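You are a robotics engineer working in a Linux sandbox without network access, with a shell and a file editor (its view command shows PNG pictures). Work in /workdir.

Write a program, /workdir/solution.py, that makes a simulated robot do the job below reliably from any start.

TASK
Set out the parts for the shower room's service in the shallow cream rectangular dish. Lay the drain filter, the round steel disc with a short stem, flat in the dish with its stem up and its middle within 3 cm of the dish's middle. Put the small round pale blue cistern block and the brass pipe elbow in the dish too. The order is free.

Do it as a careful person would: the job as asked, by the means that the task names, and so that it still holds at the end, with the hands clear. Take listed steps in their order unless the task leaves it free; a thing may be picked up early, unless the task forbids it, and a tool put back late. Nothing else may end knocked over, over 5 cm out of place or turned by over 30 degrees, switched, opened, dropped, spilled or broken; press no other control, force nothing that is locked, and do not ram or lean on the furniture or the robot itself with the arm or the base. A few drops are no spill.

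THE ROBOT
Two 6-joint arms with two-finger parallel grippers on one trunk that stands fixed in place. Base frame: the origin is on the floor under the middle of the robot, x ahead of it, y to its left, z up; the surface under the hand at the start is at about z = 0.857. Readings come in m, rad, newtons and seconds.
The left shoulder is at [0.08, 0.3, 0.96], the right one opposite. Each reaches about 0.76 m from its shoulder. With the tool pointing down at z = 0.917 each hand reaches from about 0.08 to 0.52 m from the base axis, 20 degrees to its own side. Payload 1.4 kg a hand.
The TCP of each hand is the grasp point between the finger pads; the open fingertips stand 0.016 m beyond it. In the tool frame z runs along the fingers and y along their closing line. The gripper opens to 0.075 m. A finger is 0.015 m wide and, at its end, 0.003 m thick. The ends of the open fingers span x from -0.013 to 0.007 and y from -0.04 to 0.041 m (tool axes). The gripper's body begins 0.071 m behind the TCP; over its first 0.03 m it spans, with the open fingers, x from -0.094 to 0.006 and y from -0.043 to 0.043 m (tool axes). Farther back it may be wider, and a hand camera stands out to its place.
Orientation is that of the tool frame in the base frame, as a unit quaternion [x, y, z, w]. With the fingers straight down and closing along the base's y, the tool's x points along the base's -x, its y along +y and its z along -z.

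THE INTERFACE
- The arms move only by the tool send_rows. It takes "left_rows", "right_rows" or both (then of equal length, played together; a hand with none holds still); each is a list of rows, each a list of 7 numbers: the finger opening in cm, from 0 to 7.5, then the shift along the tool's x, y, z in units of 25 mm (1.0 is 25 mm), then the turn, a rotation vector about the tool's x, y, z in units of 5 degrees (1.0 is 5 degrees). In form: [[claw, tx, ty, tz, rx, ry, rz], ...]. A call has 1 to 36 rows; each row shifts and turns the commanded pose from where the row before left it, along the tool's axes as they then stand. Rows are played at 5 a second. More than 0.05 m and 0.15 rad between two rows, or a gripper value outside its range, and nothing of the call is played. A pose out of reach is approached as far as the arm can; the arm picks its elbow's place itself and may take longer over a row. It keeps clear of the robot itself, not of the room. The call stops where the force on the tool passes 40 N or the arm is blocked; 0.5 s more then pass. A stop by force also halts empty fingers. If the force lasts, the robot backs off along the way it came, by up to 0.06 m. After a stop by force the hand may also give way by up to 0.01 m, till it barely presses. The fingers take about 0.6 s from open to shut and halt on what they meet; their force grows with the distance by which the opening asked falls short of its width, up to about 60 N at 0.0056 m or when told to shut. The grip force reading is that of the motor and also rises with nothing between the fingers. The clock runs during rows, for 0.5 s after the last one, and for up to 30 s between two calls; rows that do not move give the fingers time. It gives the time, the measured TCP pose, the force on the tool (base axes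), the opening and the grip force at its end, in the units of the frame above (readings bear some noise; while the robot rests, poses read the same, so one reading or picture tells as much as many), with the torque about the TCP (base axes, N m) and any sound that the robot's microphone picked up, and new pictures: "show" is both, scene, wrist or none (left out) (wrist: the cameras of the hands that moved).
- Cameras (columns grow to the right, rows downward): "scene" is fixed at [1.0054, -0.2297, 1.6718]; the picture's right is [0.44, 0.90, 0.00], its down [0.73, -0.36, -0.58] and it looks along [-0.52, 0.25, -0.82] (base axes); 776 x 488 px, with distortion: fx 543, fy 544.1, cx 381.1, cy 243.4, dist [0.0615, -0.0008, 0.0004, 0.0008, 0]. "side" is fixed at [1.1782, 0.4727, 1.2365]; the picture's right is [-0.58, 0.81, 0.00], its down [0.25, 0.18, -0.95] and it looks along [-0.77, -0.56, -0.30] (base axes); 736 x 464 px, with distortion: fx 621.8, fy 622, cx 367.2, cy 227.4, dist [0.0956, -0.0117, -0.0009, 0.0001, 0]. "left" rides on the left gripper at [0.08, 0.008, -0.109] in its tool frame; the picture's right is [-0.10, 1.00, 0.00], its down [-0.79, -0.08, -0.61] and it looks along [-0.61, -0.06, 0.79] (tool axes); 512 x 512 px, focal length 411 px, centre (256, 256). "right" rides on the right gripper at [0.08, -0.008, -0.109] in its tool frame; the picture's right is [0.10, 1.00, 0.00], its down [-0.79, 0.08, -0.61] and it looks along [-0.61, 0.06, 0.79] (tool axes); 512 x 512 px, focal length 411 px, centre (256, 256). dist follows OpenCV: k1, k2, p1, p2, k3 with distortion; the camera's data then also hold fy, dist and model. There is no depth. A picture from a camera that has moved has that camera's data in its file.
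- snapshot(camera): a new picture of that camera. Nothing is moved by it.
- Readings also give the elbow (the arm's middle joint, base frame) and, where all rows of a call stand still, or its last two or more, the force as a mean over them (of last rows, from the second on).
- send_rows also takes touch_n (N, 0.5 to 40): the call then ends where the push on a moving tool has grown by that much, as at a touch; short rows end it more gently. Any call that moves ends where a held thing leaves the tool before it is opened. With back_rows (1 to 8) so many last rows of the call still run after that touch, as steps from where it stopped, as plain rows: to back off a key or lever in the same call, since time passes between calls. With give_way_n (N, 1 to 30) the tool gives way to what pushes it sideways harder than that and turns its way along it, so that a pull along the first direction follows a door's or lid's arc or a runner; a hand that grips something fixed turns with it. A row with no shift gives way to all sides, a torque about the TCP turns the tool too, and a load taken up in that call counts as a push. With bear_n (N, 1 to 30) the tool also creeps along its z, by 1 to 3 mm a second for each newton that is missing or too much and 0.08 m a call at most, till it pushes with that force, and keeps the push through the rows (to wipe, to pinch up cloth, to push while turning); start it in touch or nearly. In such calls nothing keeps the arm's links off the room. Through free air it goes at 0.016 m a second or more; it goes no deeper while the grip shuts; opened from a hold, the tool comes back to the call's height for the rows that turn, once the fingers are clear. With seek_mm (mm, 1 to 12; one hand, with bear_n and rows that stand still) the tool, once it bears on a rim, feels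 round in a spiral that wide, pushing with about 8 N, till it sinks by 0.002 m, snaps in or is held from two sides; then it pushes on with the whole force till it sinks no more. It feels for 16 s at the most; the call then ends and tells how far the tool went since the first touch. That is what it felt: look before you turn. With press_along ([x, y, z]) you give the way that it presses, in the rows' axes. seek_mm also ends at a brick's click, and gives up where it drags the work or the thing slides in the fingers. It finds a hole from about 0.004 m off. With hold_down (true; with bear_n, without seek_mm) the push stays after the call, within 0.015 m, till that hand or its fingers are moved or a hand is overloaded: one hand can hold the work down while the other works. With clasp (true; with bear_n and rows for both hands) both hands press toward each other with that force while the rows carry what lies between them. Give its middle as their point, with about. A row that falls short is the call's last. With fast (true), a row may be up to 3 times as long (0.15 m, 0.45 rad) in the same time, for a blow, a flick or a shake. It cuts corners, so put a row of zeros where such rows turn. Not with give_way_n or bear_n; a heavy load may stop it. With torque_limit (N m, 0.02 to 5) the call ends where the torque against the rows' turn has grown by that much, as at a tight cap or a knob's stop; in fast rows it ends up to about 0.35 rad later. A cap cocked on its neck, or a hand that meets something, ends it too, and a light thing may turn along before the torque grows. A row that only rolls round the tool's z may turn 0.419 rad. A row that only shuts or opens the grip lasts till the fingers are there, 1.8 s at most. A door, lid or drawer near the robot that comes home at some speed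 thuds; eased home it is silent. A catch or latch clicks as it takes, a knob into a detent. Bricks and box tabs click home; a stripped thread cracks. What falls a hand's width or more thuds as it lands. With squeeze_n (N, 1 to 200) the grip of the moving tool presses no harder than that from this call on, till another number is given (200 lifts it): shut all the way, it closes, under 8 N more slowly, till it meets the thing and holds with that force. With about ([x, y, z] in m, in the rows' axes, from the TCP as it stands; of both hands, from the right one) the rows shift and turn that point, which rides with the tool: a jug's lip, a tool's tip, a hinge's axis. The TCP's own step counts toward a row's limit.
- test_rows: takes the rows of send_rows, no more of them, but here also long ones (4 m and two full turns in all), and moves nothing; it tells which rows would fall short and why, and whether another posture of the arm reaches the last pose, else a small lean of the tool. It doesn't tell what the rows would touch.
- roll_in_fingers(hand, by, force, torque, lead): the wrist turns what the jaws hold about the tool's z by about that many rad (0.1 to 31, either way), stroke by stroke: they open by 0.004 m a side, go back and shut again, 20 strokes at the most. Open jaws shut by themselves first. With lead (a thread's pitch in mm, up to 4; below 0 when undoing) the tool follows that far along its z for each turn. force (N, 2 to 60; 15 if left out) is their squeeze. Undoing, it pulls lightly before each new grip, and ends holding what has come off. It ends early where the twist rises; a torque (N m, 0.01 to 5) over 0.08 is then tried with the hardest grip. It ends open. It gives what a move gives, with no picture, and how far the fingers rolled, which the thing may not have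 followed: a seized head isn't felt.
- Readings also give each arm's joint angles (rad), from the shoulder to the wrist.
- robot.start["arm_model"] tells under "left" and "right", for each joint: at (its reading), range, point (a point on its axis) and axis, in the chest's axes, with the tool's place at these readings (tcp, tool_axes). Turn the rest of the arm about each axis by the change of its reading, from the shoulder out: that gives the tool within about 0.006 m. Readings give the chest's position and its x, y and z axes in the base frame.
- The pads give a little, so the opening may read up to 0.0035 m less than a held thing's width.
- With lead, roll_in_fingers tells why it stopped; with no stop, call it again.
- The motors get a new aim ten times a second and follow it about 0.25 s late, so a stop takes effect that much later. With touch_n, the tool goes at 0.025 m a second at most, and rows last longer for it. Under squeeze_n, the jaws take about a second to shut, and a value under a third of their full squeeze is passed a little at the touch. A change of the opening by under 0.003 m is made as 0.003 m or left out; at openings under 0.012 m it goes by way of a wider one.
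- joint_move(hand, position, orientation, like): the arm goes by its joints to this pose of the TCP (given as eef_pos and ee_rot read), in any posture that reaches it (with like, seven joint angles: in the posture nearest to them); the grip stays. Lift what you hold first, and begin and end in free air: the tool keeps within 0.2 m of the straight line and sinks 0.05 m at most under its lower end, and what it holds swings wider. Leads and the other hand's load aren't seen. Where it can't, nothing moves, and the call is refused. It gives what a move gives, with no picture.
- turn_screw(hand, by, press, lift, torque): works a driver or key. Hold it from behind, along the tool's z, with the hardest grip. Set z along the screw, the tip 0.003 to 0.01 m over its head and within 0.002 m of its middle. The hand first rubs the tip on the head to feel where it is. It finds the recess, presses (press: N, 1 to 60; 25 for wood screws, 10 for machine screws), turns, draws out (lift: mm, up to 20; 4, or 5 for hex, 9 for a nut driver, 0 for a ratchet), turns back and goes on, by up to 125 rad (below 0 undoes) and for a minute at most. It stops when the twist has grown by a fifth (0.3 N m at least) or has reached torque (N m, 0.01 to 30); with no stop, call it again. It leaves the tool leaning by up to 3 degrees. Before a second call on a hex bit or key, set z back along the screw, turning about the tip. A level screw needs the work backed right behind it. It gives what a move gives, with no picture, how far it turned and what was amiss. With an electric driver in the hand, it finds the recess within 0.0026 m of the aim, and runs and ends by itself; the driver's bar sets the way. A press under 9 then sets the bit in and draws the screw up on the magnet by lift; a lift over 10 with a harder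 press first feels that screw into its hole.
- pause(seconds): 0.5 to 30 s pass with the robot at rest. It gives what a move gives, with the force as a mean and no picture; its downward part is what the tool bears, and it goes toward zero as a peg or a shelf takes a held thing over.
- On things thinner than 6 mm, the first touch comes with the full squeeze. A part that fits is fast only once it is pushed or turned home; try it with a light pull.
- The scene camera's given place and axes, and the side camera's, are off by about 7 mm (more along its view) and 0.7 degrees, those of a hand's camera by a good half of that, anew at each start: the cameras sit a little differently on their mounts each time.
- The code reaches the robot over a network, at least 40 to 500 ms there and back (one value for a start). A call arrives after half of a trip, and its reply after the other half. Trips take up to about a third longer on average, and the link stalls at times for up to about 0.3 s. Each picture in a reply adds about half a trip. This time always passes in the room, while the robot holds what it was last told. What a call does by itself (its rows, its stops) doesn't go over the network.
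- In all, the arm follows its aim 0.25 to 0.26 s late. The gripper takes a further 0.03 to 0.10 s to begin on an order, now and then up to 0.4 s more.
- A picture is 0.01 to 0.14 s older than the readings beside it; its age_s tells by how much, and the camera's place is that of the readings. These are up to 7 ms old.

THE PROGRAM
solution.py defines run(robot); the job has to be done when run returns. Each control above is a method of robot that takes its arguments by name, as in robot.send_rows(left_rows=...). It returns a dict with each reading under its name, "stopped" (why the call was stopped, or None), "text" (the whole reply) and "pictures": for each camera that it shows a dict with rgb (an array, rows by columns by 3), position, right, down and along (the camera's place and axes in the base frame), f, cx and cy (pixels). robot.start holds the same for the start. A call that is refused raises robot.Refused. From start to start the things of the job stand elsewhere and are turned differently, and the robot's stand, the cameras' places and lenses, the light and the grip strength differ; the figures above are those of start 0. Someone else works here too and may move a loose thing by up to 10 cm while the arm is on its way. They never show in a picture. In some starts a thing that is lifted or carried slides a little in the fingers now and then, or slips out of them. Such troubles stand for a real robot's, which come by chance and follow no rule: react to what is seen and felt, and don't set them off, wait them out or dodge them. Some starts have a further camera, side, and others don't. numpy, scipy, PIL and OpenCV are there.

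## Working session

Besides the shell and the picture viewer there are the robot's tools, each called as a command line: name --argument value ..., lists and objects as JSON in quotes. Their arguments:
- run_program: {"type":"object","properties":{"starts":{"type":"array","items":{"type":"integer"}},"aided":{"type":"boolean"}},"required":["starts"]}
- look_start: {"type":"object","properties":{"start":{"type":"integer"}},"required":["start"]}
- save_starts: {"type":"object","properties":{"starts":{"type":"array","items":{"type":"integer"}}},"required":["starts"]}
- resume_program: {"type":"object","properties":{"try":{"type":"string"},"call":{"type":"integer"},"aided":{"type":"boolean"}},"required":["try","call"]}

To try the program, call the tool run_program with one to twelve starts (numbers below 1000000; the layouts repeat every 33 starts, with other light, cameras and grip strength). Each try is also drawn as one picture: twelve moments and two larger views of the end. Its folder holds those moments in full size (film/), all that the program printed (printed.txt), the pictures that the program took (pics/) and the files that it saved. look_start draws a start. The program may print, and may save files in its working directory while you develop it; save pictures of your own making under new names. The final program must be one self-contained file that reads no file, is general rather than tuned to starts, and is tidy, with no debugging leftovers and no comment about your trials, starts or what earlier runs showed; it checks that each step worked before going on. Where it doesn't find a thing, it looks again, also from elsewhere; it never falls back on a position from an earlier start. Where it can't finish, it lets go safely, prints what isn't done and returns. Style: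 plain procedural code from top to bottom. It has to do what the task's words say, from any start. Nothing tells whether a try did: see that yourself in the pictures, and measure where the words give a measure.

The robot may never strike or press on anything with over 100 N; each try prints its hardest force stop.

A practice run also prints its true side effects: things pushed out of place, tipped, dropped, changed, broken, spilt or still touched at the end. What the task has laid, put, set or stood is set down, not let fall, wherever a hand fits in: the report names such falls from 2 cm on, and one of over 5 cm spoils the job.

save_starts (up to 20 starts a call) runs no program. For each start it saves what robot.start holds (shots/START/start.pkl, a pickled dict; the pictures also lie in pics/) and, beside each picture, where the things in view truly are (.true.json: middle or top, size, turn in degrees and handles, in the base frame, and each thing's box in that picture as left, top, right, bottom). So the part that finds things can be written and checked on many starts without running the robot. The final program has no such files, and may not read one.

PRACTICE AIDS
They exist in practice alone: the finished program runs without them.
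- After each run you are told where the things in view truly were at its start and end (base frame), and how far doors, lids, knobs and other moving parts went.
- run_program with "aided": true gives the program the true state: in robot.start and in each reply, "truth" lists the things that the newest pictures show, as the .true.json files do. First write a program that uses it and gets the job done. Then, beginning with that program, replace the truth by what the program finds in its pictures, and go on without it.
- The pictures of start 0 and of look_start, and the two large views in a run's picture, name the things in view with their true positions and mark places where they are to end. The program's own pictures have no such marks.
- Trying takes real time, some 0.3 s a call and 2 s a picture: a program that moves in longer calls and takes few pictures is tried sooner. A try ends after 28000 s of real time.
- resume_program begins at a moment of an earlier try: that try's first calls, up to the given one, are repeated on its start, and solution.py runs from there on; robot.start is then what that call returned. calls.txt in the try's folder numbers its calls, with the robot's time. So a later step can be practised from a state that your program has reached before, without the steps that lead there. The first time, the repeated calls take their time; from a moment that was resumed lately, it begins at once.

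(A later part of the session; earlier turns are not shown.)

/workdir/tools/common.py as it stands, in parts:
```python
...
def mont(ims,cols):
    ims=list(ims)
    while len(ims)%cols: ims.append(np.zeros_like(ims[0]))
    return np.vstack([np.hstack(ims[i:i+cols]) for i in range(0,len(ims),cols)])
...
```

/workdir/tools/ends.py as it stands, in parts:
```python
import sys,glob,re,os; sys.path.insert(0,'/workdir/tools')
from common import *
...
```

View /workdir/view/a.png

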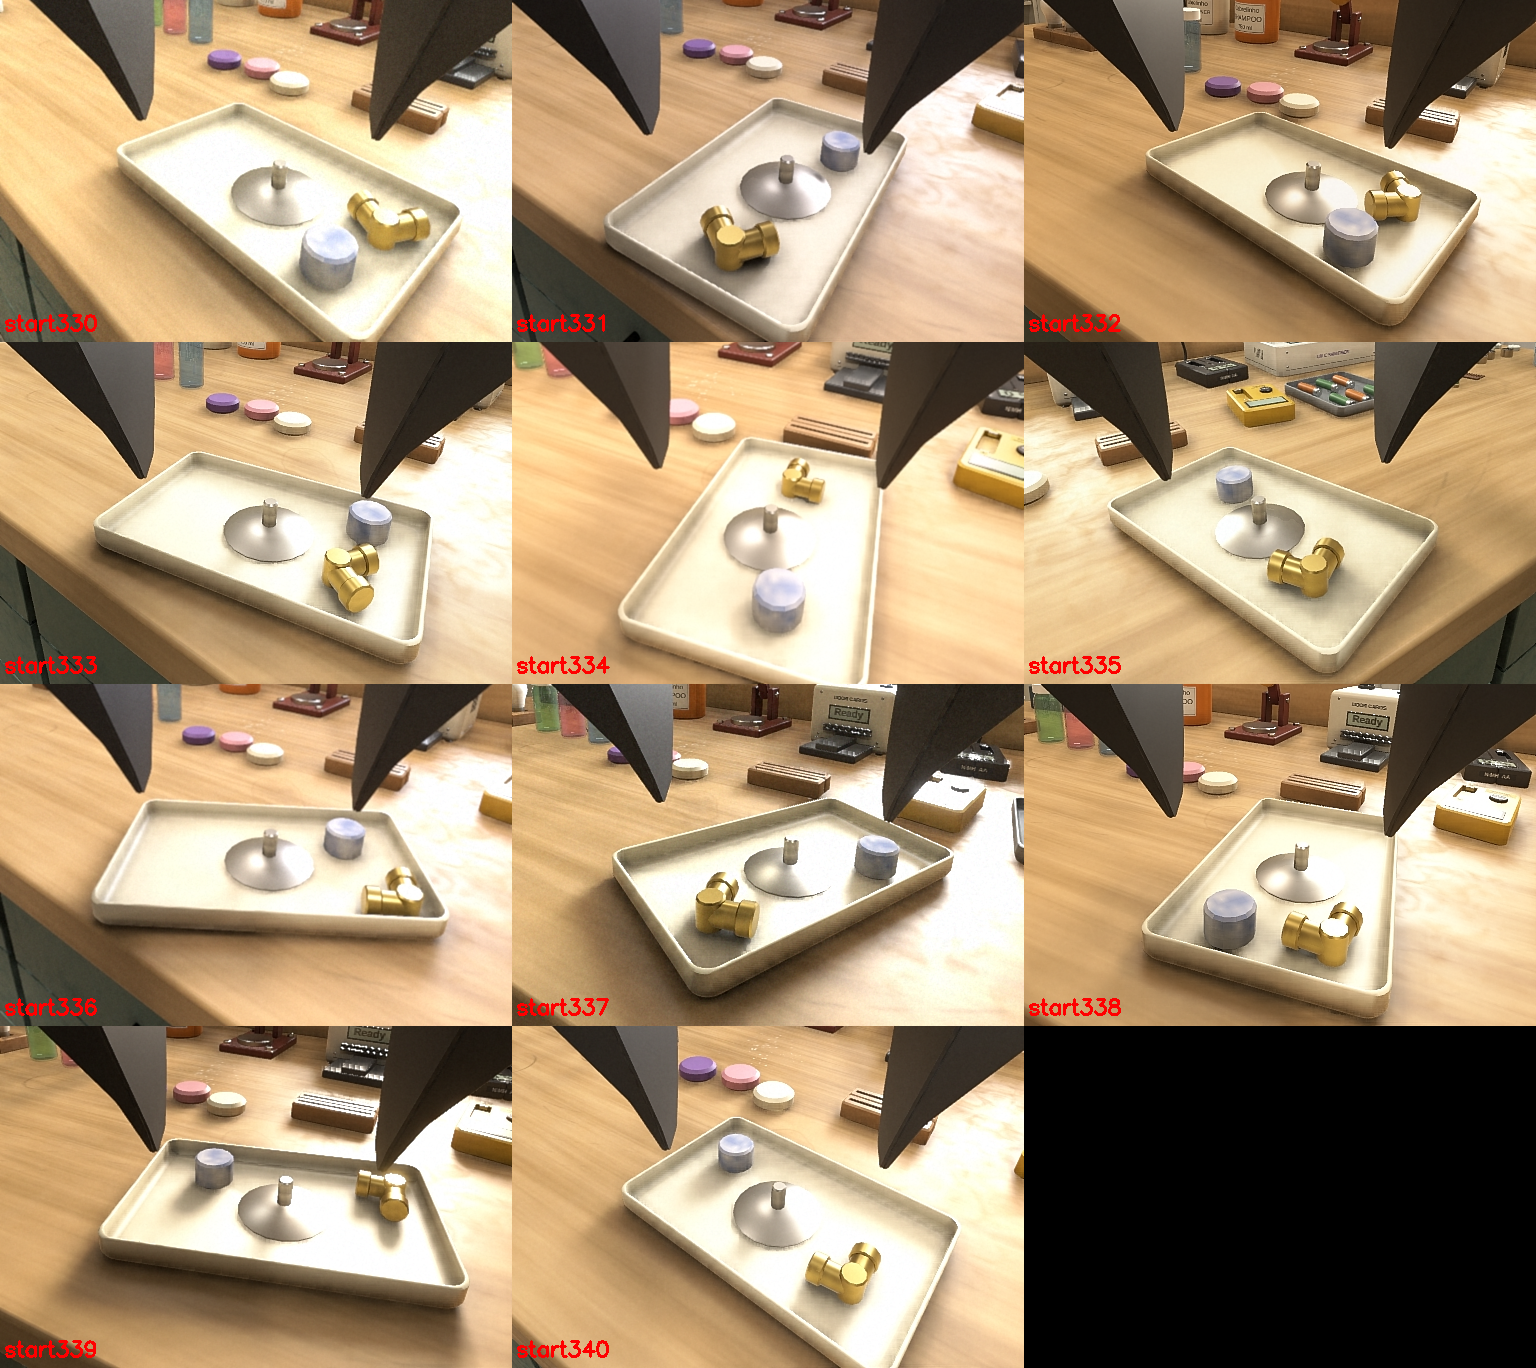

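```bash
cd /workdir && cat > tools/seq.py <<'EOF'
import sys,glob,os; sys.path.insert(0,'/workdir/tools')
from common import *
d=sys.argv[1]; ims=[]
for k in sys.argv[3:]:
    p=glob.glob(f'/workdir/runs/{d}/pics/{int(k):03d}_*.png')[0]
    im=cv2.imread(p)
    if 'scene' in p or 'side' in p: im=cv2.resize(im[60:460,180:580],(380,380))
    else: im=cv2.resize(im[::-1,::-1],(380,380))
    cv2.putText(im,k,(4,370),0,0.7,(0,0,255),2); ims.append(im)
cv2.imwrite('/workdir/view/'+sys.argv[2]+'.png',mont(ims,4))
EOF
python3 tools/seq.py 038_start335 a 13 15 26 29 40 42 45 117 119 122 138 141 152 157 159 169
python3 tools/seq.py 038_start336 b 44 47 61 72 74 100 104 108 118 120 139 142
awk '{printf "%s:%s%s ", $1, $2, substr($4,1,2)}' runs/038_start336/calls.txt
```

```text
1:1.9se 2:3.6se 3:5.2se 4:7.0se 5:7.3sn 6:20.0se 7:20.2sn 8:20.9sn 9:25.8se 10:26.1sn 11:29.1se 12:29.3sn 13:31.4se 14:33.0se 15:34.3se 16:38.3se 17:40.1se 18:44.6se 19:44.8sn 20:47.2se 21:48.4se 22:49.4se 23:51.0se 24:52.6se 25:54.7se 26:55.0sn 27:55.6sn 28:60.8se 29:61.1sn 30:74.3se 31:74.5sn 32:75.2sn 33:80.2se 34:80.5sn 35:86.3se 36:86.6sn 37:88.8se 38:90.4se 39:91.8se 40:94.3se 41:96.1se 42:97.2se 43:101.3se 44:102.8se 45:104.2se 46:106.4se 47:106.6sn 48:107.3sn 49:124.7se 50:125.0sn 51:134.3se 52:134.7sn 53:135.3sn 54:151.3se 55:151.6sn 56:154.7se 57:154.9sn 58:157.1se 59:158.5se 60:160.1se 61:161.6se 62:163.3se 63:164.6se 64:166.0se 65:167.3se 66:168.7se 67:170.1se 68:171.4se 69:172.6se 70:175.4se 71:177.3se 72:178.7se 73:180.1se 74:181.3se 75:185.3se 76:186.8se 77:188.0se 78:190.6se 79:190.9sn 80:191.5sn 81:206.5se 82:206.8sn 83:207.4sn 84:222.7se 85:222.9sn 86:223.5sn 87:239.9se 88:240.2sn 89:248.7se 90:249.0sn 91:249.6sn 92:264.4se 93:264.7sn 94:273.5se 95:273.8sn 96:275.8se 97:277.2se 98:278.3se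 99:279.6se 100:280.6se 101:284.1se 102:285.5se 103:287.1se 104:288.3se 105:289.4se 106:293.6se 107:293.8sn 108:302.4se 109:302.6sn 110:303.2sn 111:317.3se 112:317.5sn 113:321.2se 114:321.5sn 115:323.6se 116:325.1se 117:326.5se 118:329.1se 119:331.4se 120:332.6se 121:335.7se 122:335.9sn 123:338.4se 124:339.6se 125:340.8se 126:341.9se 127:342.9se 128:344.5se 129:346.2se 130:348.8se 131:349.1sn 132:349.6sn 133:365.8se 
```

View /workdir/view/a.png

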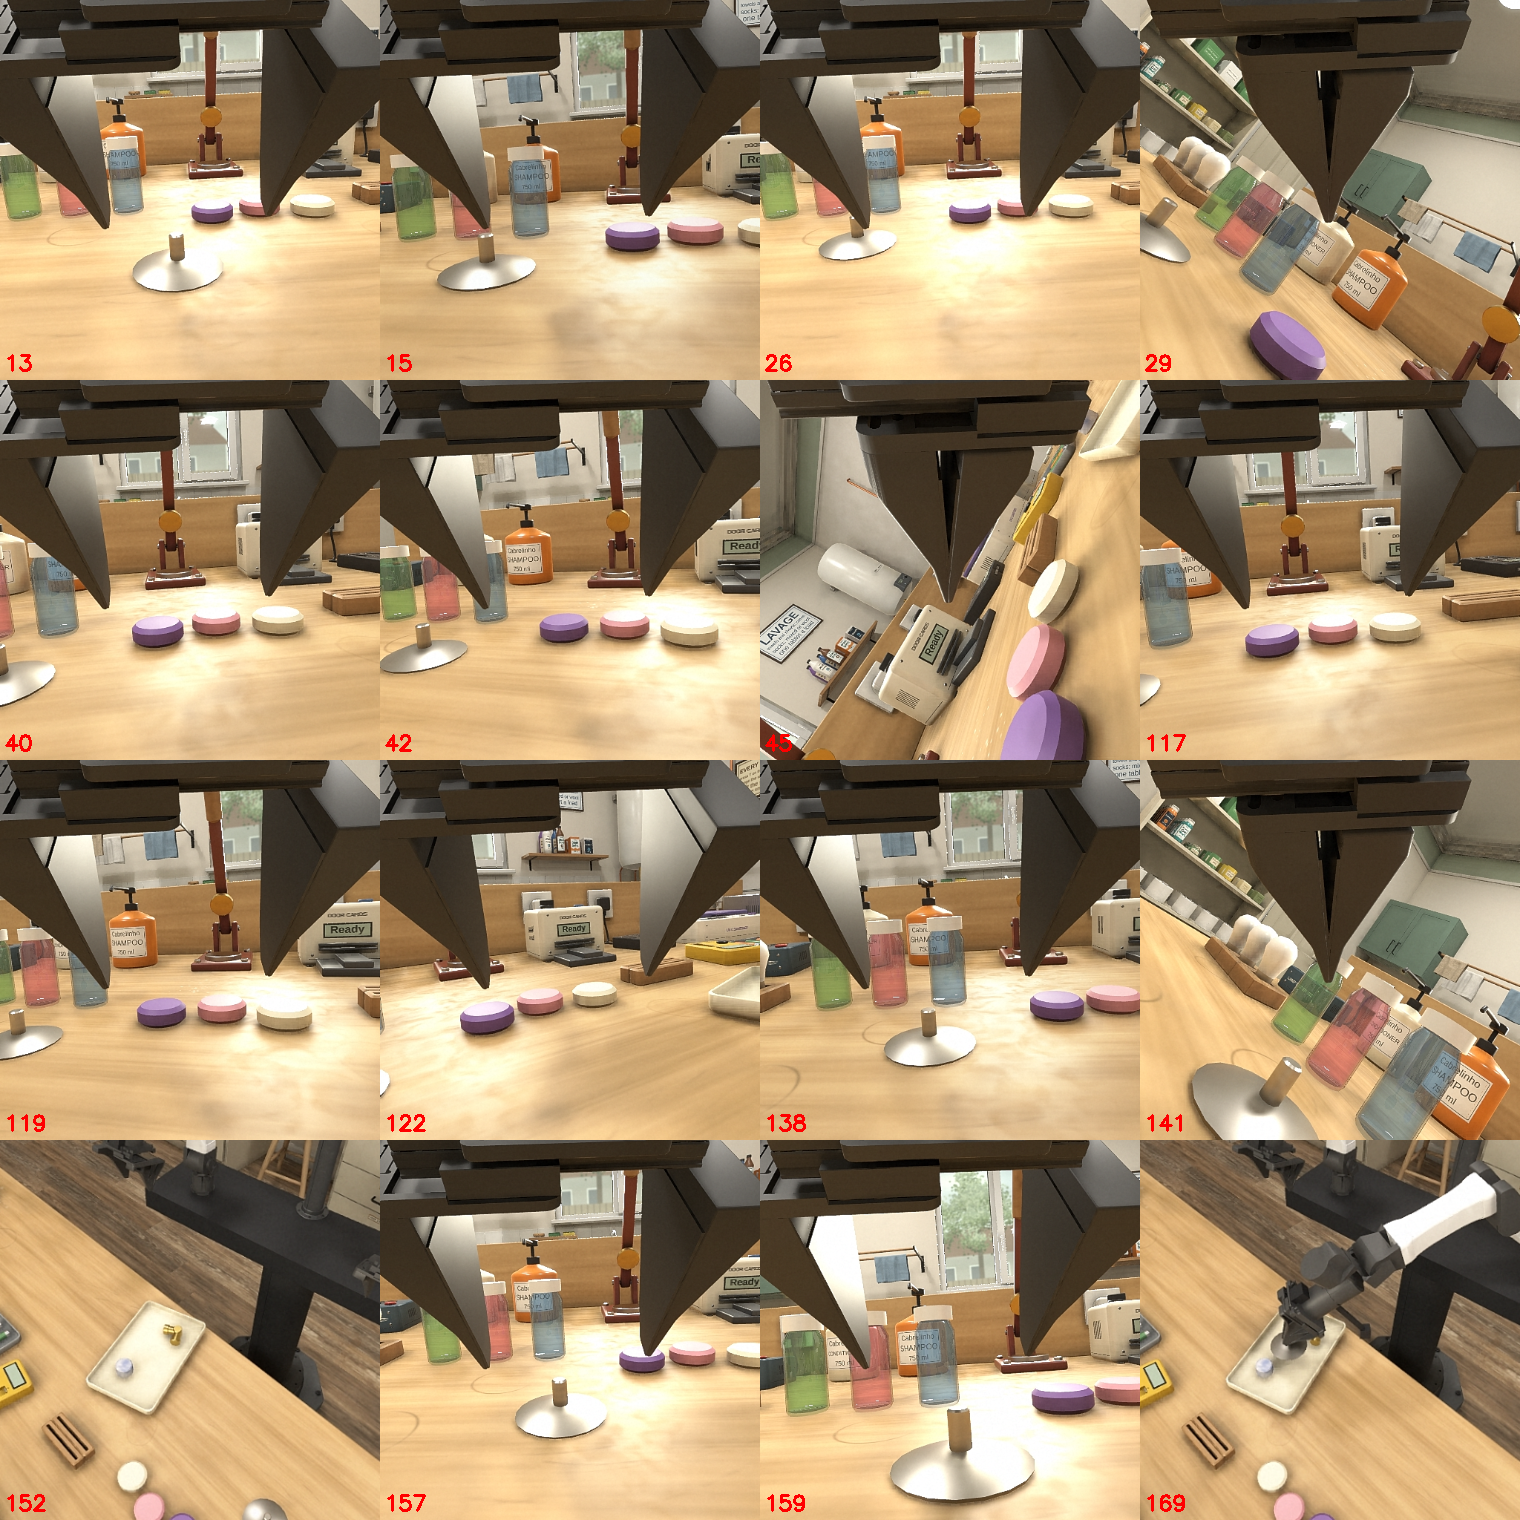

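View /workdir/view/b.png

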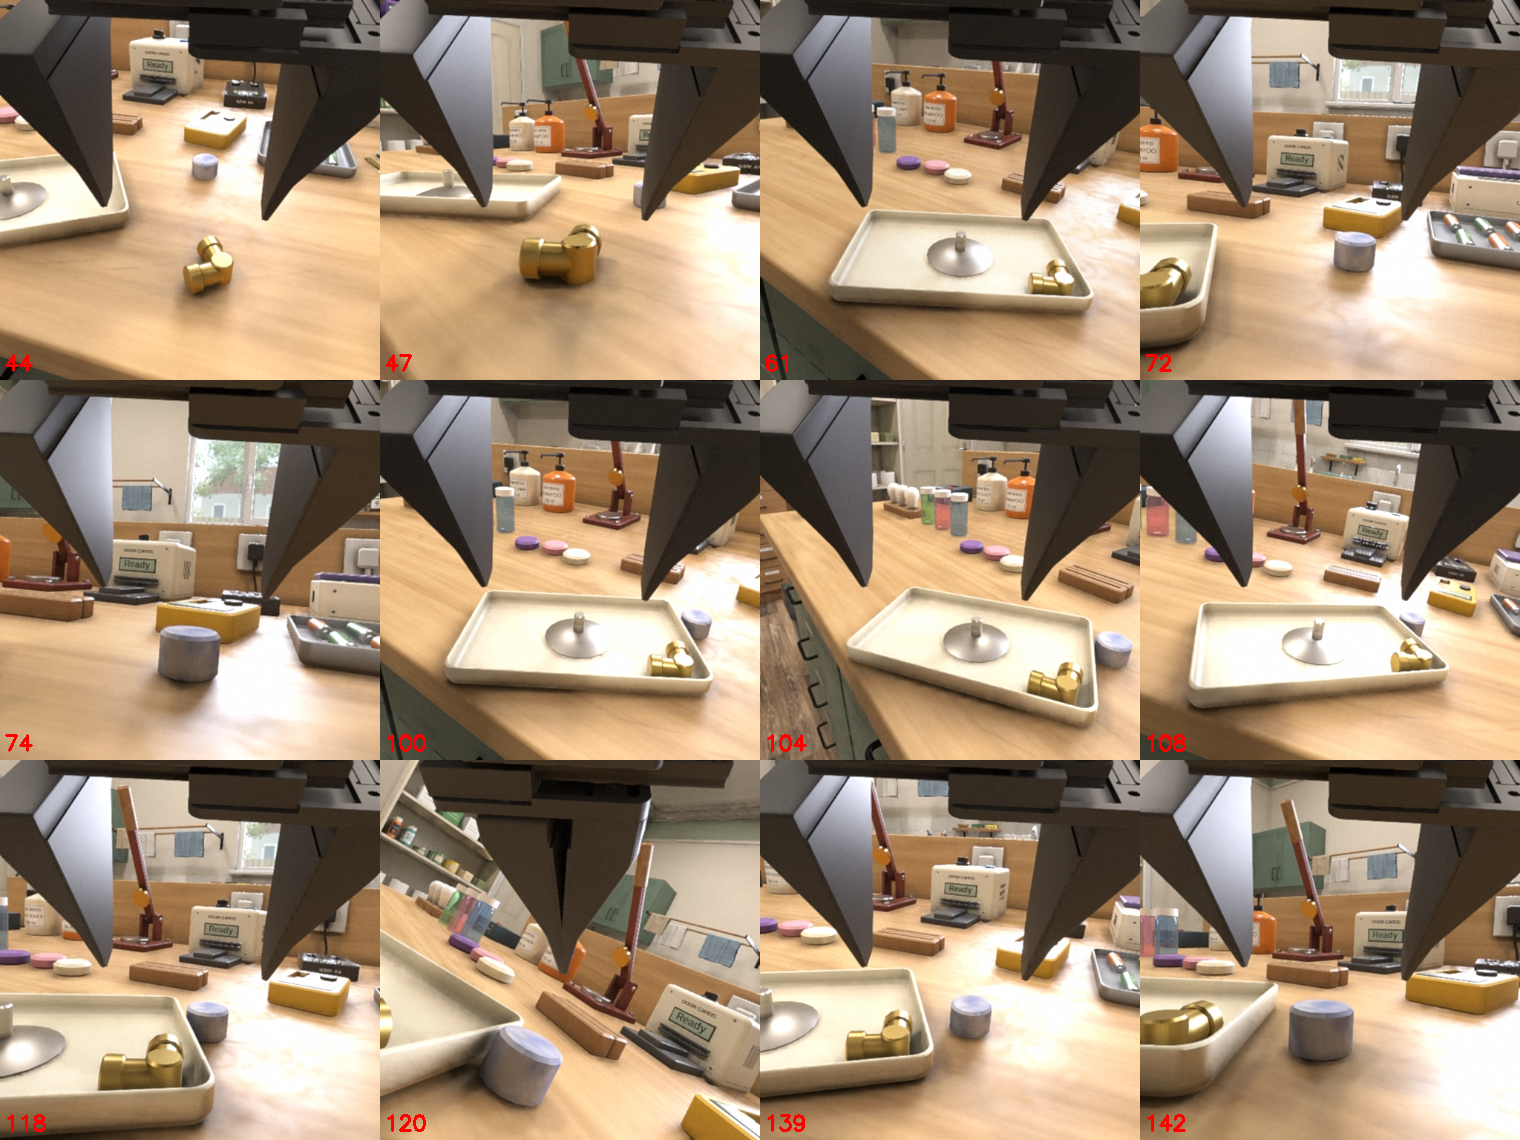

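```bash
cd /workdir && cat src/b_find.py; cat tools/common.py | head -70
```

```text
from a_vision import *  #DEV


# ---------------------------------------------------------------- finding things in a picture

def yawed(degrees, rot=np.eye(3)):
    return turn(np.outer(np.radians(degrees), UP)) @ rot


def resting_turns(name):
    """The ways a part can lie on a level surface."""
    on_side = about(1, -np.pi / 2)
    if name == "elbow":
        return [*yawed(np.arange(0, 360, 12)), *yawed(np.arange(0, 360, 18), on_side)]
    return [np.eye(3), *yawed(np.arange(0, 180, 15), on_side)] if name == "block" else [np.eye(3)]


def askew_turns(name):
    """The ways a part can lean on something."""
    count, lowest = {"filter": (50, 0.6), "block": (70, 0), "elbow": (30, 0)}[name]
    tilts = np.arccos(np.linspace(1, lowest, count))[:, None] * level(2.4 * np.arange(count))
    return (turn(tilts)[:, None] @ yawed(np.arange(0, 360, 24 if name == "elbow" else 360))).reshape(-1, 3, 3)


def onto_height(cam, pos, z):
    """The point at height z on the camera's ray through pos."""
    return cam["pos"] + (pos - cam["pos"]) * (z - cam["pos"][2]) / (pos[2] - cam["pos"][2])


def floor_at(dish, pos):
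    return dish[0][2] + DISH_FLOOR * (dish_distance(dish, pos) < 0)


def counter_grid(height):
    x, y = np.mgrid[GRID_LOW[0]:GRID_HIGH[0]:CELL, GRID_LOW[1]:GRID_HIGH[1]:CELL]
    return np.dstack([x, y, np.full(x.shape, height)])


def ring_mean(image, inner, outer):
    count = int(outer / CELL) + 1
    distance = np.hypot(*np.mgrid[-count:count + 1, -count:count + 1]) * CELL
    kernel = np.float32((distance >= inner) & (distance <= outer))
    return cv2.filter2D(image, -1, kernel / kernel.sum())


def likely_places(cam, name, counter_z, count):
    """Places within the arms' range whose colours stand out the way the thing's do."""
    grid = counter_grid(counter_z + HEIGHT[name] / 3)
    pixels = project(cam, grid)
    bright, red, yellow = cv2.split(sample(cam["contrast"], pixels))
    shown = sample(cam["clear"], pixels, cv2.BORDER_CONSTANT) > 0.5
    if name == "dish":
        tone = 2 * bright - yellow
        response = ring_mean(np.where(shown, tone, np.median(tone)), 0, 0.065)
    else:
        tone = yellow - 0.8 * red - 0.3 * bright if name == "elbow" else -yellow
        size = RADIUS[name]
        response = ring_mean(tone, 0, 0.7 * size) - ring_mean(tone, size + 0.008, size + 0.018)
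    distance = np.min([np.linalg.norm(grid[..., :2] - base[:2], axis=2) for base in SHOULDER.values()], axis=0)
    response[(distance > SEARCH_RANGE) | ~shown] = -np.inf
    places = []
    while len(places) < count and np.isfinite(response.max()):
        row, column = np.unravel_index(np.argmax(response), response.shape)
        places.append(np.r_[grid[row, column, :2], counter_z + underside(name, np.eye(3))])
        cv2.circle(response, (int(column), int(row)), int(np.clip(RADIUS[name], 0.03, 0.08) / CELL), -np.inf, -1)
    return places


def find_dish(cam, counter_z, loose_z):
    """The dish's pose anywhere in a picture, or None."""
    best = (MATCH["dish"], None)
    for pos in likely_places(cam, "dish", counter_z, 10):
        _, pos, rot = search(cam, "dish", pos, yawed(np.arange(0, 180, 3)), 0.07, (0.97, 1, 1.03))
        turns = yawed(np.arange(-6, 7, 2), rot)
        _, pos, rot = search(cam, "dish", onto_height(cam, pos, counter_z), turns, 0.03, (0.98, 1, 1.02))
        pos, rot = refine(cam, "dish", onto_height(cam, pos, counter_z), rot,
                          [0.02, 0.02, loose_z], [1e-5, 1e-5, 0.1], (4, 2, 1.5))
        score = match(cam, "dish", pos, rot)
        if score > best[0]:
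            best = (score, (pos, rot))
        if score > 0.7:
            break
    cam["score"] = best[0]  #DEV
    return best[1]


def wood_colour(cam, dish):
    """The counter's colour: the commonest round the dish, on the side away from the robot."""
    offsets = np.vstack([ring(90) * radius for radius in np.arange(0.15, 0.3, 0.01)])
    pixels = project(cam, dish[0] + offsets[offsets @ unit(dish[0] * [1, 1, 0]) > -0.05])
    colours = sample(cam["contrast"], pixels)[sample(cam["clear"], pixels, cv2.BORDER_CONSTANT) > 0.5]
    return np.median(colours if len(colours) > 50 else cam["contrast"][cam["clear"] > 0], axis=0)


def colour_of(cam, name, pos, rot):
    inside = (silhouette(cam, name, pos, rot) > 0) & (cam["clear"] > 0)
    return np.median(cam["contrast"][inside], axis=0) if inside.sum() > 20 else np.zeros(3)


def yellow_around(cam, pos, wood):
    """The share of a place's surroundings that is yellower than the counter, as on a yellow casing."""
    pixels = project(cam, pos + np.r_[ring(40) * 0.035, ring(40) * 0.048])
    return np.mean(hue_of(sample(cam["contrast"], pixels) - wood) > 0.3)


def find_part(cam, name, dish, ruled_out):
    """A part's pose anywhere in a picture but in the circles ruled out, or None."""
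    wood = wood_colour(cam, dish)
    places = [(pos, 0.02) for pos in likely_places(cam, name, dish[0][2], 14)]
    places += [(dish[0] + along * dish[1][:, 0] + 0.01 * UP, 0.05) for along in (-0.075, 0, 0.075)]
    best = (MATCH[name], None)
    cam["all"] = []  #DEV
    for place, radius in places:
        score, pos, rot = search(cam, name, place, resting_turns(name), radius, ruled_out=ruled_out)
        if score < 0.5 * MATCH[name]:
            continue
        pos = onto_height(cam, pos, floor_at(dish, onto_height(cam, pos, place[2])) + underside(name, rot))
        pos, rot = refine(cam, name, pos, rot, [0.01, 0.01, 0.001], [1e-5, 1e-5, 0.2], (2, 1.5))
        score = match(cam, name, pos, rot) - 0.4 * yellow_around(cam, pos, wood)
        colour = colour_of(cam, name, pos, rot) - wood
        cam["all"].append((score, pos, rot, np.all((colour > COLOUR[name][0]) & (colour < COLOUR[name][1])), colour))  #DEV
        if score > best[0] and np.all((colour > COLOUR[name][0]) & (colour < COLOUR[name][1])):
            best = (score, (pos, rot))
    cam["score"] = best[0]  #DEV
    return best[1]


def edges_beyond(cam, pos, rot):
    """The strength of edges that run just outside the placed dish, as they do where it is fitted too small."""
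    _, pixels, normal = outline_in(cam, "contour", pos, rot)
    lines = pixels[:, None] - np.arange(3, 19)[:, None] * normal[:, None]
    paleness = sample(cam["contrast"], lines) @ PALE
    steps = (paleness[:, 2:] - paleness[:, :-2]) * sample(cam["clear"], lines[:, 1:-1], cv2.BORDER_CONSTANT)
    return np.abs(cv2.blur(steps / np.hypot(steps, CLEAR_STEP), (1, 7))).max(axis=1).mean()


def find_rim(cam, pos, rot):
    """The dish's exact pose near the given one in a hand camera's picture, or None."""
    across, poses = unit(np.cross(pos - cam["pos"], UP)), []
    for pitch, depth in zip(*combinations(np.linspace(-0.1, 0.1, 5), np.linspace(0.85, 1.15, 7))):
        _, *rough = search(cam, "dish", pos, yawed([-4, 0, 4], turn(pitch * across) @ rot), 0.06, [depth])
        for reaches in ((24, 16, 12, 8, 5, 3, 2, 2), (9, 7, 5, 3, 2, 2)):
            poses.append(refine(cam, "rim", *rough, [0.03] * 3, [0.05, 0.05, 0.1], reaches))
    best = max(poses, key=lambda pose: edge_match(cam, "rim", *pose) - 0.7 * edges_beyond(cam, *pose))
    SHOW(cam, "dish", *best, edge_match(cam, "rim", *best))  #DEV
    return best if edge_match(cam, "rim", *best) > CLOSE_MATCH["dish"] else None


def fit_near(cam, name, pos, rots, radius, loose_tilt):
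    """A part's best match in a hand camera's picture, within about radius of pos: score and pose."""
    _, pos, rot = search(cam, name, pos, rots, radius, (0.86, 0.93, 1, 1.07, 1.14) if len(rots) < 100 else (0.95, 1.05))
    nudges = np.transpose(combinations(*[[-0.14, 0, 0.14]] * 3)) if loose_tilt > 0.1 else np.outer([-0.04, 0, 0.04], UP)
    for size in (1.5, 0.7):
        _, pos, rot = search(cam, name, pos, turn(size * nudges) @ rot, 0.008, 1 + size * np.array([-0.025, 0, 0.025]))
    span = 0.002 * cam["focal"][0] / np.linalg.norm(pos - cam["pos"])
    pos, rot = refine(cam, name, pos, rot, [0.008] * 3, [loose_tilt, loose_tilt, 0.1], (span, 0.6 * span, 2, 1.5))
    brass = colour_of(cam, name, pos, rot)[2] > 0.72
    score = match(cam, name, pos, rot) * (brass == (name == "elbow"))
    SHOW(cam, name, pos, rot, score)  #DEV
    return score, (pos, rot)


def find_near(cam, name, pos, radius, least):
    """The pose of a part that lies or leans within radius of pos in a hand camera's picture, or None."""
    score, pose = fit_near(cam, name, pos, resting_turns(name), radius, 0.01)
    if 0.15 < score < 0.6:
        askew_score, askew_pose = fit_near(cam, name, pos, askew_turns(name), radius, 0.2)
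        if askew_score > max(score, CLOSE_MATCH[name]) + ASKEW_MARGIN:
            return askew_pose
    return pose if score > least else None


def find_in_dish(cam, name, dish, ruled_out):
    """A part's pose in the dish in a hand camera's picture, or None."""
    x, y = combinations([-0.08, -0.027, 0.027, 0.08], [-0.03, 0.03])
    floor = dish[0][2] + DISH_FLOOR
    places = dish[0] + np.c_[x, y] @ dish[1].T[:2] + (DISH_FLOOR + underside(name, np.eye(3))) * UP
    fits = [search(cam, name, place, resting_turns(name), 0.035, ruled_out=ruled_out) for place in places]
    for _, pos, rot in sorted(fits, key=lambda fit: -fit[0])[:4]:
        pos = onto_height(cam, pos, floor + underside(name, rot))
        if dish_distance(dish, pos) > 0:
            continue
        score, (pos, rot) = fit_near(cam, name, pos, [rot], 0.01, 0.1 if name == "filter" else 0.01)
        if score > CLOSE_MATCH[name] and abs(pos[2] - underside(name, rot) - floor) < 0.012:
            if dish_distance(dish, pos) > -RADIUS[name] - 0.016:
                pos, rot = find_near(cam, name, pos, 0.01, CLOSE_MATCH[name]) or (pos, rot)
            return onto_height(cam, pos, floor + underside(name, rot)), rot
    return None


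def map_counter(cam, things):
    """Two maps over the grid: the distance to other things, and to the end of the visible counter."""
    dish = things["dish"]
    grid = counter_grid(dish[0][2] + 0.01)
    pixels = project(cam, grid)
    image = sample(cv2.GaussianBlur(cam["contrast"], (0, 0), 1.2), pixels)
    shown = sample(cv2.erode(cam["clear"], disc(18)), pixels, cv2.BORDER_CONSTANT) > 0.99
    known = sample(cv2.dilate(sum(silhouette(cam, name, *pose) for name, pose in things.items()), disc(5)), pixels) > 0
    off = image - wood_colour(cam, dish)
    wood = np.uint8(shown & (known | (off[..., 0] > -0.3) & (np.abs(off[..., 1:]) < 0.3).all(axis=2)))
    wood = cv2.morphologyEx(cv2.medianBlur(wood, 5), cv2.MORPH_OPEN, disc(6))
    labels = cv2.connectedComponents(wood)[1]
    bare = np.uint8(labels == labels.flat[np.argmin(dish_distance(dish, grid) + (wood == 0))]) & wood
    top = cv2.morphologyEx(bare | ~shown, cv2.MORPH_CLOSE, disc(50))
    slope = np.sqrt((cv2.Sobel(image, -1, 1, 0) ** 2 + cv2.Sobel(image, -1, 0, 1) ** 2).sum(axis=2)) / 8
    edges = np.uint8((slope > 0.09) & shown & ~known) & cv2.erode(top, disc(6))
    clutter = np.zeros_like(wood)
    outlines = cv2.findContours(cv2.morphologyEx(edges, cv2.MORPH_CLOSE, disc(2)),
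                                cv2.RETR_EXTERNAL, cv2.CHAIN_APPROX_SIMPLE)[0]
    cv2.drawContours(clutter, outlines, -1, 1, -1)
    patches = cv2.connectedComponents(cv2.morphologyEx(clutter, cv2.MORPH_OPEN, disc(2)))[1]
    free = np.uint8(~np.isin(patches, patches[(patches > 0) & (slope > GRAIN_SLOPE)]))
    bare = cv2.morphologyEx(bare, cv2.MORPH_CLOSE, disc(4))
    return [cv2.distanceTransform(area, cv2.DIST_L2, 5) * CELL for area in (free, bare & free)]
import json,pickle,glob,numpy as np,cv2,os
NAMES={'drain hair trap':'filter','cream welcome tray':'dish','cistern block':'block','brass elbow':'elbow'}
def starts(): return sorted(int(p.split('/')[-1]) for p in glob.glob('/workdir/shots/*'))
def load(s):
    d=pickle.load(open(f'/workdir/shots/{s}/start.pkl','rb'))
    t=json.load(open(f'/workdir/shots/{s}/pics/000_scene.true.json'))['things']
    T={NAMES[x['name']]:x for x in t if x['name'] in NAMES and 'centre' in x}
    return d,T,t
def proj(p,X):
    X=np.atleast_2d(X)-p['position']
    z=X@p['along']; x=X@p['right']/z; y=X@p['down']/z
    if 'dist' in p:
        k1,k2,p1,p2,k3=p['dist']; r=x*x+y*y; g=1+k1*r+k2*r*r+k3*r**3
        x,y=x*g+2*p1*x*y+p2*(r+2*x*x), y*g+p1*(r+2*y*y)+2*p2*x*y
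    return np.stack([p['f']*x+p['cx'],p.get('fy',p['f'])*y+p['cy']],-1)
def mont(ims,cols):
    ims=list(ims)
    while len(ims)%cols: ims.append(np.zeros_like(ims[0]))
    return np.vstack([np.hstack(ims[i:i+cols]) for i in range(0,len(ims),cols)])
def things(r):
    t=r['truth']; t=t['things'] if isinstance(t,dict) else t
    return t
def T_of(r): return {NAMES[x['name']]:x for x in things(r) if x['name'] in NAMES and 'centre' in x}
def foot(x): return np.r_[x['centre'][:2],x['foot_top_z'][0]+(0.001 if 'elbow' in x['name'] else 0)]
def Rz(deg):
    a=np.radians(deg); return np.array([[np.cos(a),-np.sin(a),0],[np.sin(a),np.cos(a),0],[0,0,1]])
def tile(V,cam,name,pos,rot,txt='',size=200,zoom=1.5,draw=True):
    mid=pos+rot[:,2]*0.01*(name in('dish','filter')); u=V.project(cam,mid); w=zoom*max(V.RADIUS[name],.022)*cam['focal'][0]/np.linalg.norm(mid-cam['pos']); k=2*w/size
    im=cv2.warpAffine(cam['rgb'][...,::-1].copy(),np.array([[k,0,u[0]-w],[0,k,u[1]-w]]),(size,size),flags=cv2.WARP_INVERSE_MAP|cv2.INTER_CUBIC)
    if draw:
      for q in V.outline_in(cam,name,pos,rot)[1]:
        x,y=np.round((q-u+w)/k).astype(int)
        if 0<=x<size and 0<=y<size: im[y,x]=(0,0,255)
    for i,l in enumerate(txt.split('\n')):
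        cv2.putText(im,l,(2,11+12*i),0,0.38,(255,255,255),3); cv2.putText(im,l,(2,11+12*i),0,0.38,(160,0,0),1)
    return im
def cams(V,run):
    out=[]
    for c,name,pos,rot,score in pickle.load(open(f'{run}/cams.pkl','rb')):
        out.append((c,name,pos,rot,score))
    return out
def opened(V,c):
    if 'rgb' not in c:
        im=cv2.imdecode(c['png'],-1); c['rgb']=im[...,:3].copy(); c['clear']=np.float32(im[...,3]/255); c['contrast']=V.contrast_image(c['rgb'])
    return c
def pic(V,path):
    d=json.load(open(path+'.json')); d['rgb']=cv2.imread(path+'.png')[...,::-1]; return V.camera_of(d)
```

```bash
cd /workdir && sed -n 110,420p src/a_vision.py; cat src/dev.py
```

```text
    return Rotation.from_matrix(a.T @ b).as_rotvec()


def about(axis, angle):
    return turn(np.multiply.outer(angle, np.eye(3)[axis]))


def heading(v):
    return np.arctan2(v[..., 1], v[..., 0])


def level(azimuth):
    return np.stack([np.cos(azimuth), np.sin(azimuth), 0 * azimuth], axis=-1)


def wrapped(angle):
    return (angle + np.pi) % (2 * np.pi) - np.pi


def combinations(*choices):
    return [grid.ravel() for grid in np.meshgrid(*choices, indexing="ij")]


def ring(count):
    return level((np.arange(count) + 0.5) * 2 * np.pi / count)


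def along_polyline(corners, step):
    """Evenly spaced points on a polyline, and its direction at each."""
    lengths = np.linalg.norm(np.diff(corners, axis=0), axis=1)
    marks = np.r_[0, np.cumsum(lengths)]
    s = np.arange(step / 2, marks[-1], step)
    piece = np.searchsorted(marks, s) - 1
    direction = unit(np.diff(corners, axis=0))[piece]
    return corners[piece] + (s - marks[piece])[:, None] * direction, direction


def dish_outline(step):
    corners = ring(24) * DISH_CORNER + np.sign(ring(24)) * np.r_[DISH_HALF - DISH_CORNER, 0]
    return along_polyline(np.r_[corners, corners[:1]], step)


def dish_distance(dish, points):
    """Level distance from the dish's outer edge; negative inside."""
    corner = np.abs((points - dish[0]) @ dish[1][:, :2]) - (DISH_HALF - DISH_CORNER)
    return np.linalg.norm(np.maximum(corner, 0), axis=-1) + np.minimum(corner.max(axis=-1), 0) - DISH_CORNER


def hulls(name):
    """Point sets whose convex hulls make up a shape (own frame)."""
    if name == "dish":
        outline = dish_outline(0.01)[0]
        return [np.r_[outline, outline + UP * HEIGHT["dish"]]]
    pieces = []
    for a, b, radius in CYLINDERS[name]:
        spokes = radius * np.roll(ring(20), np.argmax(np.subtract(b, a)) + 1, axis=1)
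        pieces.append(np.r_[a + spokes, b + spokes])
    return pieces


def underside(name, rot):
    """How far a shape, so turned, reaches below its origin."""
    return -np.min(rot[..., 2, :] @ np.vstack(hulls(name)).T, axis=-1)


def inside_cylinder(points, cylinder):
    a, b, radius = map(np.array, cylinder)
    s = (points - a) @ unit(b - a)
    off_axis = np.sum((points - a) ** 2, axis=-1) - s ** 2
    return (s > 0) & (s < np.linalg.norm(b - a)) & (off_axis < radius ** 2)


def extent(name, rot, azimuths):
    """How far a part, so turned, extends from its crown toward each azimuth."""
    points = CROWN[name] + np.arange(0.0005, 0.035, 0.001)[:, None, None] * level(azimuths) @ rot
    return 0.001 * np.any([inside_cylinder(points, cylinder) for cylinder in CYLINDERS[name]], axis=0).sum(axis=0)


def cylinder_edges(cylinder, eye, step):
    """The rims and flanks of a cylinder that face the eye: points and directions."""
    a, b, radius = map(np.array, cylinder)
    axis = unit(b - a)
    side = unit(np.cross(axis, eye - a))
    front = np.cross(side, axis)
    spokes = ring(int(2 * np.pi * radius / step)) @ np.array([front, side, axis])
    edges = []
    for end, outward in ((a, -axis), (b, axis)):
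        rim = end + radius * spokes
        seen = (np.sum((eye - rim) * spokes, axis=1) > 0) | ((eye - end) @ outward > 0)
        edges.append((rim[seen], np.cross(axis, spokes[seen])))
    lean = min(1.0, radius / max((eye - a) @ front, 1e-6))
    for sign in (-1, 1):
        flank = radius * (lean * front + sign * np.sqrt(1 - lean ** 2) * side)
        edges.append(along_polyline(np.array([a, b]) + flank, step))
    return map(np.vstack, zip(*edges))


def dish_edges(which, eye):
    """The dish's edges: all plain ones ("dish"), the outermost ("contour") or those of its pale top ("rim")."""
    points, direction = dish_outline(0.005)
    outward = np.cross(direction, UP)
    near = np.sum((eye - points) * outward, axis=1) > 0
    top, foot = points + UP * HEIGHT["dish"], points - DISH_TAPER * outward
    if which == "contour":
        return np.where(near[:, None], foot, top), direction
    if which == "rim":
        return np.r_[top - 0.0005 * outward, (top - DISH_WALL * outward)[~near]], np.r_[direction, -direction[~near]]
    return np.r_[top - DISH_WALL / 2 * outward * near[:, None], foot[near]], np.r_[direction, direction[near]]


def visible_edges(name, eye):
    """Points and directions of the edges of a shape, seen from eye (all in its own frame)."""
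    if name == "fingers":
        points, direction = along_polyline(FINGER_OUTLINE + [0, WIDE_OPEN / 2, 0], 0.001)
        return np.r_[points, points * [1, -1, 1]], np.r_[direction, direction * [1, -1, 1]]
    if name not in PARTS:
        return dish_edges(name, eye)
    edges = []
    for cylinder in CYLINDERS[name]:
        points, direction = cylinder_edges(cylinder, eye, 0.0016)
        rays = points[:, None] + np.arange(0.0005, 0.05, 0.002)[:, None] * unit(eye - points)[:, None]
        seen = np.ones(len(points), bool)
        for other in CYLINDERS[name]:
            if other is not cylinder:
                seen &= ~inside_cylinder(rays, other).any(axis=1)
        edges.append((points[seen], direction[seen]))
    return tuple(map(np.vstack, zip(*edges)))


# ---------------------------------------------------------------- cameras

def contrast_image(rgb):
    """Log brightness and two log colour ratios, weighted so that colour edges outweigh shadows."""
    r, g, b = cv2.split(np.log(cv2.GaussianBlur(np.float32(rgb), (0, 0), 0.7) + 25))
    return cv2.merge([(r + g + b) / 3, 3 * (r - g), 2 * ((r + g) / 2 - b)])


def hue_of(colour):
    """A measure of yellow against orange that shadows leave alone."""
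    return colour[..., 2] - 0.8 * colour[..., 1]


def camera_of(picture):
    axes = Rotation.from_matrix(np.array([picture[k] for k in ("right", "down", "along")]).T)
    contrast = contrast_image(picture["rgb"])
    return {
        "rgb": np.ascontiguousarray(picture["rgb"], np.uint8),  #DEV
        "contrast": contrast,
        "size": contrast.shape[:2],
        "clear": np.ones(contrast.shape[:2], np.float32),
        "pos": np.array(picture["position"], float),
        "rot": axes.as_matrix(),
        "focal": np.array([picture["f"], picture.get("fy", picture["f"])], float),
        "centre": np.array([picture["cx"], picture["cy"]], float),
        "dist": np.array(picture.get("dist", np.zeros(5)), float),
    }


def project(cam, points):
    local = (points - cam["pos"]) @ cam["rot"]
    depth = np.maximum(local[..., 2], 1e-3)
    x, y = np.clip(local[..., 0] / depth, -2, 2), np.clip(local[..., 1] / depth, -2, 2)
    k1, k2, p1, p2, k3 = cam["dist"]
    r = x * x + y * y
    gain = 1 + r * (k1 + r * (k2 + r * k3))
    bent = [x * gain + 2 * p1 * x * y + p2 * (r + 2 * x * x), y * gain + p1 * (r + 2 * y * y) + 2 * p2 * x * y]
    return np.stack(bent, axis=-1) * cam["focal"] + cam["centre"]


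def sample(image, pixels, border=cv2.BORDER_REPLICATE):
    """Image values at an array of pixel positions."""
    grid = np.float32(pixels if pixels.ndim == 3 else pixels[None])
    values = cv2.remap(image, grid, None, cv2.INTER_LINEAR, borderMode=border)
    return values if pixels.ndim == 3 else values[0]


def outline_in(cam, name, pos, rot):
    """A shape's visible edge points (own frame), with their pixels and pixel normals."""
    points, direction = visible_edges(name, (cam["pos"] - pos) @ rot)
    pixels = project(cam, pos + points @ rot.T)
    tangent = unit(project(cam, pos + (points + 1e-4 * direction) @ rot.T) - pixels)
    return points, pixels, tangent[:, ::-1] * [1, -1]


def edge_strength(name, step):
    """How strongly a step in colour speaks for a shape's edge."""
    return step @ PALE if name == "rim" else np.linalg.norm(step, axis=-1)


def edge_match(cam, name, pos, rot):
    """How sharply the picture changes across the edges of a placed shape: 1 at best."""
    _, pixels, normal = outline_in(cam, name, pos, rot)
    step = edge_strength(name, sample(cam["contrast"], pixels + normal) - sample(cam["contrast"], pixels - normal))
    return np.mean(sample(cam["clear"], pixels, cv2.BORDER_CONSTANT) * step / np.hypot(step, CLEAR_STEP))


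def refine(cam, name, pos, rot, loose_pos, loose_rot, reaches):
    """Pull a shape's edges onto the picture's edges, searching so many pixels in each round.

    loose_pos and loose_rot are the expected errors of the given pose, per base axis."""
    def placed(change, points):
        return project(cam, pos + change[:3] + points @ (turn(change[3:]) @ rot).T)

    change = np.zeros(6)
    prior = np.diag(1 / np.r_[loose_pos, loose_rot] ** 2)
    for reach in reaches:
        points, pixels, normal = outline_in(cam, name, pos + change[:3], turn(change[3:]) @ rot)
        steps = np.arange(-reach - 0.5, reach + 0.6, 0.25)
        lines = pixels[:, None] + steps[:, None] * normal[:, None]
        sideways = (normal[:, ::-1] * [1, -1])[:, None]
        profile = sum(sample(cam["contrast"], lines + k * sideways) for k in (-1, 0, 1)) / 3
        slope = np.maximum(edge_strength(name, profile[:, 4:] - profile[:, :-4]), 0)
        best = np.argmax(slope * np.exp(-(steps[2:-2] / reach) ** 2 / 4), axis=1)
        offset, strength = steps[2:-2][best], slope.max(axis=1)
        trust = sample(cam["clear"], pixels, cv2.BORDER_CONSTANT) * strength ** 2 / (strength ** 2 + 0.05 ** 2)
        trust = trust * (np.abs(offset) < reach)
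        jacobian = np.array([np.sum((placed(change + 1e-5 * e, points) - pixels) * normal, axis=1)
                             for e in np.eye(6)]).T / 1e-5
        step = np.zeros(6)
        for _ in range(4):
            weight = 0.3 * trust / (1 + ((offset - jacobian @ step) / (0.3 * reach)) ** 2)
            step = np.linalg.solve((jacobian.T * weight) @ jacobian + prior,
                                   (jacobian.T * weight) @ offset - prior @ change)
        change += step
    return pos + change[:3], turn(change[3:]) @ rot


def silhouette(cam, name, pos, rot):
    mask = np.zeros(cam["size"], np.uint8)
    for points in hulls(name):
        pixels = np.round(project(cam, pos + points @ rot.T)).astype(np.int32)
        cv2.fillConvexPoly(mask, cv2.convexHull(pixels), 1)
    return mask


def disc(radius):
    return cv2.getStructuringElement(cv2.MORPH_ELLIPSE, (2 * radius + 1, 2 * radius + 1))


def aimed_camera(eye, point, half, scale):
    """An ideal camera aimed at point, where a pixel measures scale; its picture is 2 half + 1 pixels wide."""
    along = unit(point - eye)
    right = unit(np.cross(along, UP))
    return {"pos": eye, "rot": np.c_[right, np.cross(along, right), along], "dist": np.zeros(5),
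            "focal": np.linalg.norm(point - eye) / scale, "centre": half, "size": (2 * half + 1, 2 * half + 1)}


def seen_features(cam, view, name):
    """The picture redrawn for an aimed camera: two layers of edge direction and, for the elbow, one of brass."""
    v, u = (np.indices(view["size"]) - view["centre"]) / view["focal"]
    pixels = project(cam, cam["pos"] + np.dstack([u, v, np.ones_like(u)]) @ view["rot"].T)
    blur = max(0.3, 0.6 * cam["focal"][0] / view["focal"])
    image = sample(cv2.GaussianBlur(cam["contrast"], (0, 0), blur), pixels)
    shown = sample(cam["clear"], pixels, cv2.BORDER_CONSTANT)
    gx, gy = cv2.Sobel(image, -1, 1, 0) / 8, cv2.Sobel(image, -1, 0, 1) / 8
    xx, yy, xy = (gx * gx).sum(axis=2), (gy * gy).sum(axis=2), (gx * gy).sum(axis=2)
    gain = shown / (xx + yy + 0.05 ** 2)
    layers = [(xx - yy) * gain, 2 * xy * gain]
    if name == "elbow":
        brass = shown * np.clip((hue_of(image) - np.median(hue_of(image)) - 0.1) / 0.2, 0, 1)
        layers.append(cv2.morphologyEx(brass, cv2.MORPH_CLOSE, disc(4)))
    return np.dstack(layers)


def expected_features(view, name, pos, rot):
    """Weights on the layers of seen_features that sum to 1 for a perfect picture of the shape."""
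    _, pixels, normal = outline_in(view, name, pos, rot)
    column, row = np.clip(np.round(pixels).astype(int), 0, 2 * view["centre"]).T
    x, y = normal.T
    weights = np.zeros((*view["size"], 2), np.float32)
    np.add.at(weights, (row, column), np.c_[x * x - y * y, 2 * x * y] / len(x))
    if name != "elbow":
        return weights
    inside = silhouette(view, name, pos, rot)
    around = cv2.dilate(inside, disc(6)) - inside
    return np.float32(np.dstack([weights, inside / inside.sum() - around / around.sum()]) / 2)


def search(cam, name, pos, rots, radius, depths=(1.0,), ruled_out=()):
    """The best match within radius of pos, among the given turns and depth ratios: score and pose.

    ruled_out lists level circles (middle, radius) in which the thing can't be."""
    scale, size = (0.0011, RADIUS[name] + 0.012) if name in PARTS else (0.002, 0.175)
    half = int(size / min(depths) / scale)
    slack = int(radius / scale)
    view = aimed_camera(cam["pos"], pos, half + slack, scale)
    seen = seen_features(cam, view, name)
    allowed = np.ones((2 * slack + 1, 2 * slack + 1), np.uint8)
    for middle, spread in ruled_out:
        circle = project(view, np.r_[middle[:2], pos[2]] + spread * ring(20)) - half
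        cv2.fillConvexPoly(allowed, np.round(circle).astype(np.int32), 0)
    best = (-np.inf, pos, rots[0])
    for rot in rots:
        for depth in depths:
            expected = expected_features(aimed_camera(cam["pos"], pos, half, scale * depth), name, pos, rot)
            _, score, _, corner = cv2.minMaxLoc(allowed * cv2.matchTemplate(seen, expected, cv2.TM_CCORR))
            if score > best[0]:
                local = np.r_[np.subtract(corner, slack), view["focal"]] * scale * depth
                best = (score, cam["pos"] + view["rot"] @ local, rot)
    return best


def match(cam, name, pos, rot):
    """How well the unhidden part of a placed shape fits the picture: 0 by chance, 1 at best."""
    pixels = outline_in(cam, name, pos, rot)[1]
    hidden = sample(1 - cam["clear"], pixels, cv2.BORDER_CONSTANT).mean()
    return search(cam, name, pos, [rot], 0.0)[0] / max(1 - hidden, 0.7)cat: src/dev.py: No such file or directory
```

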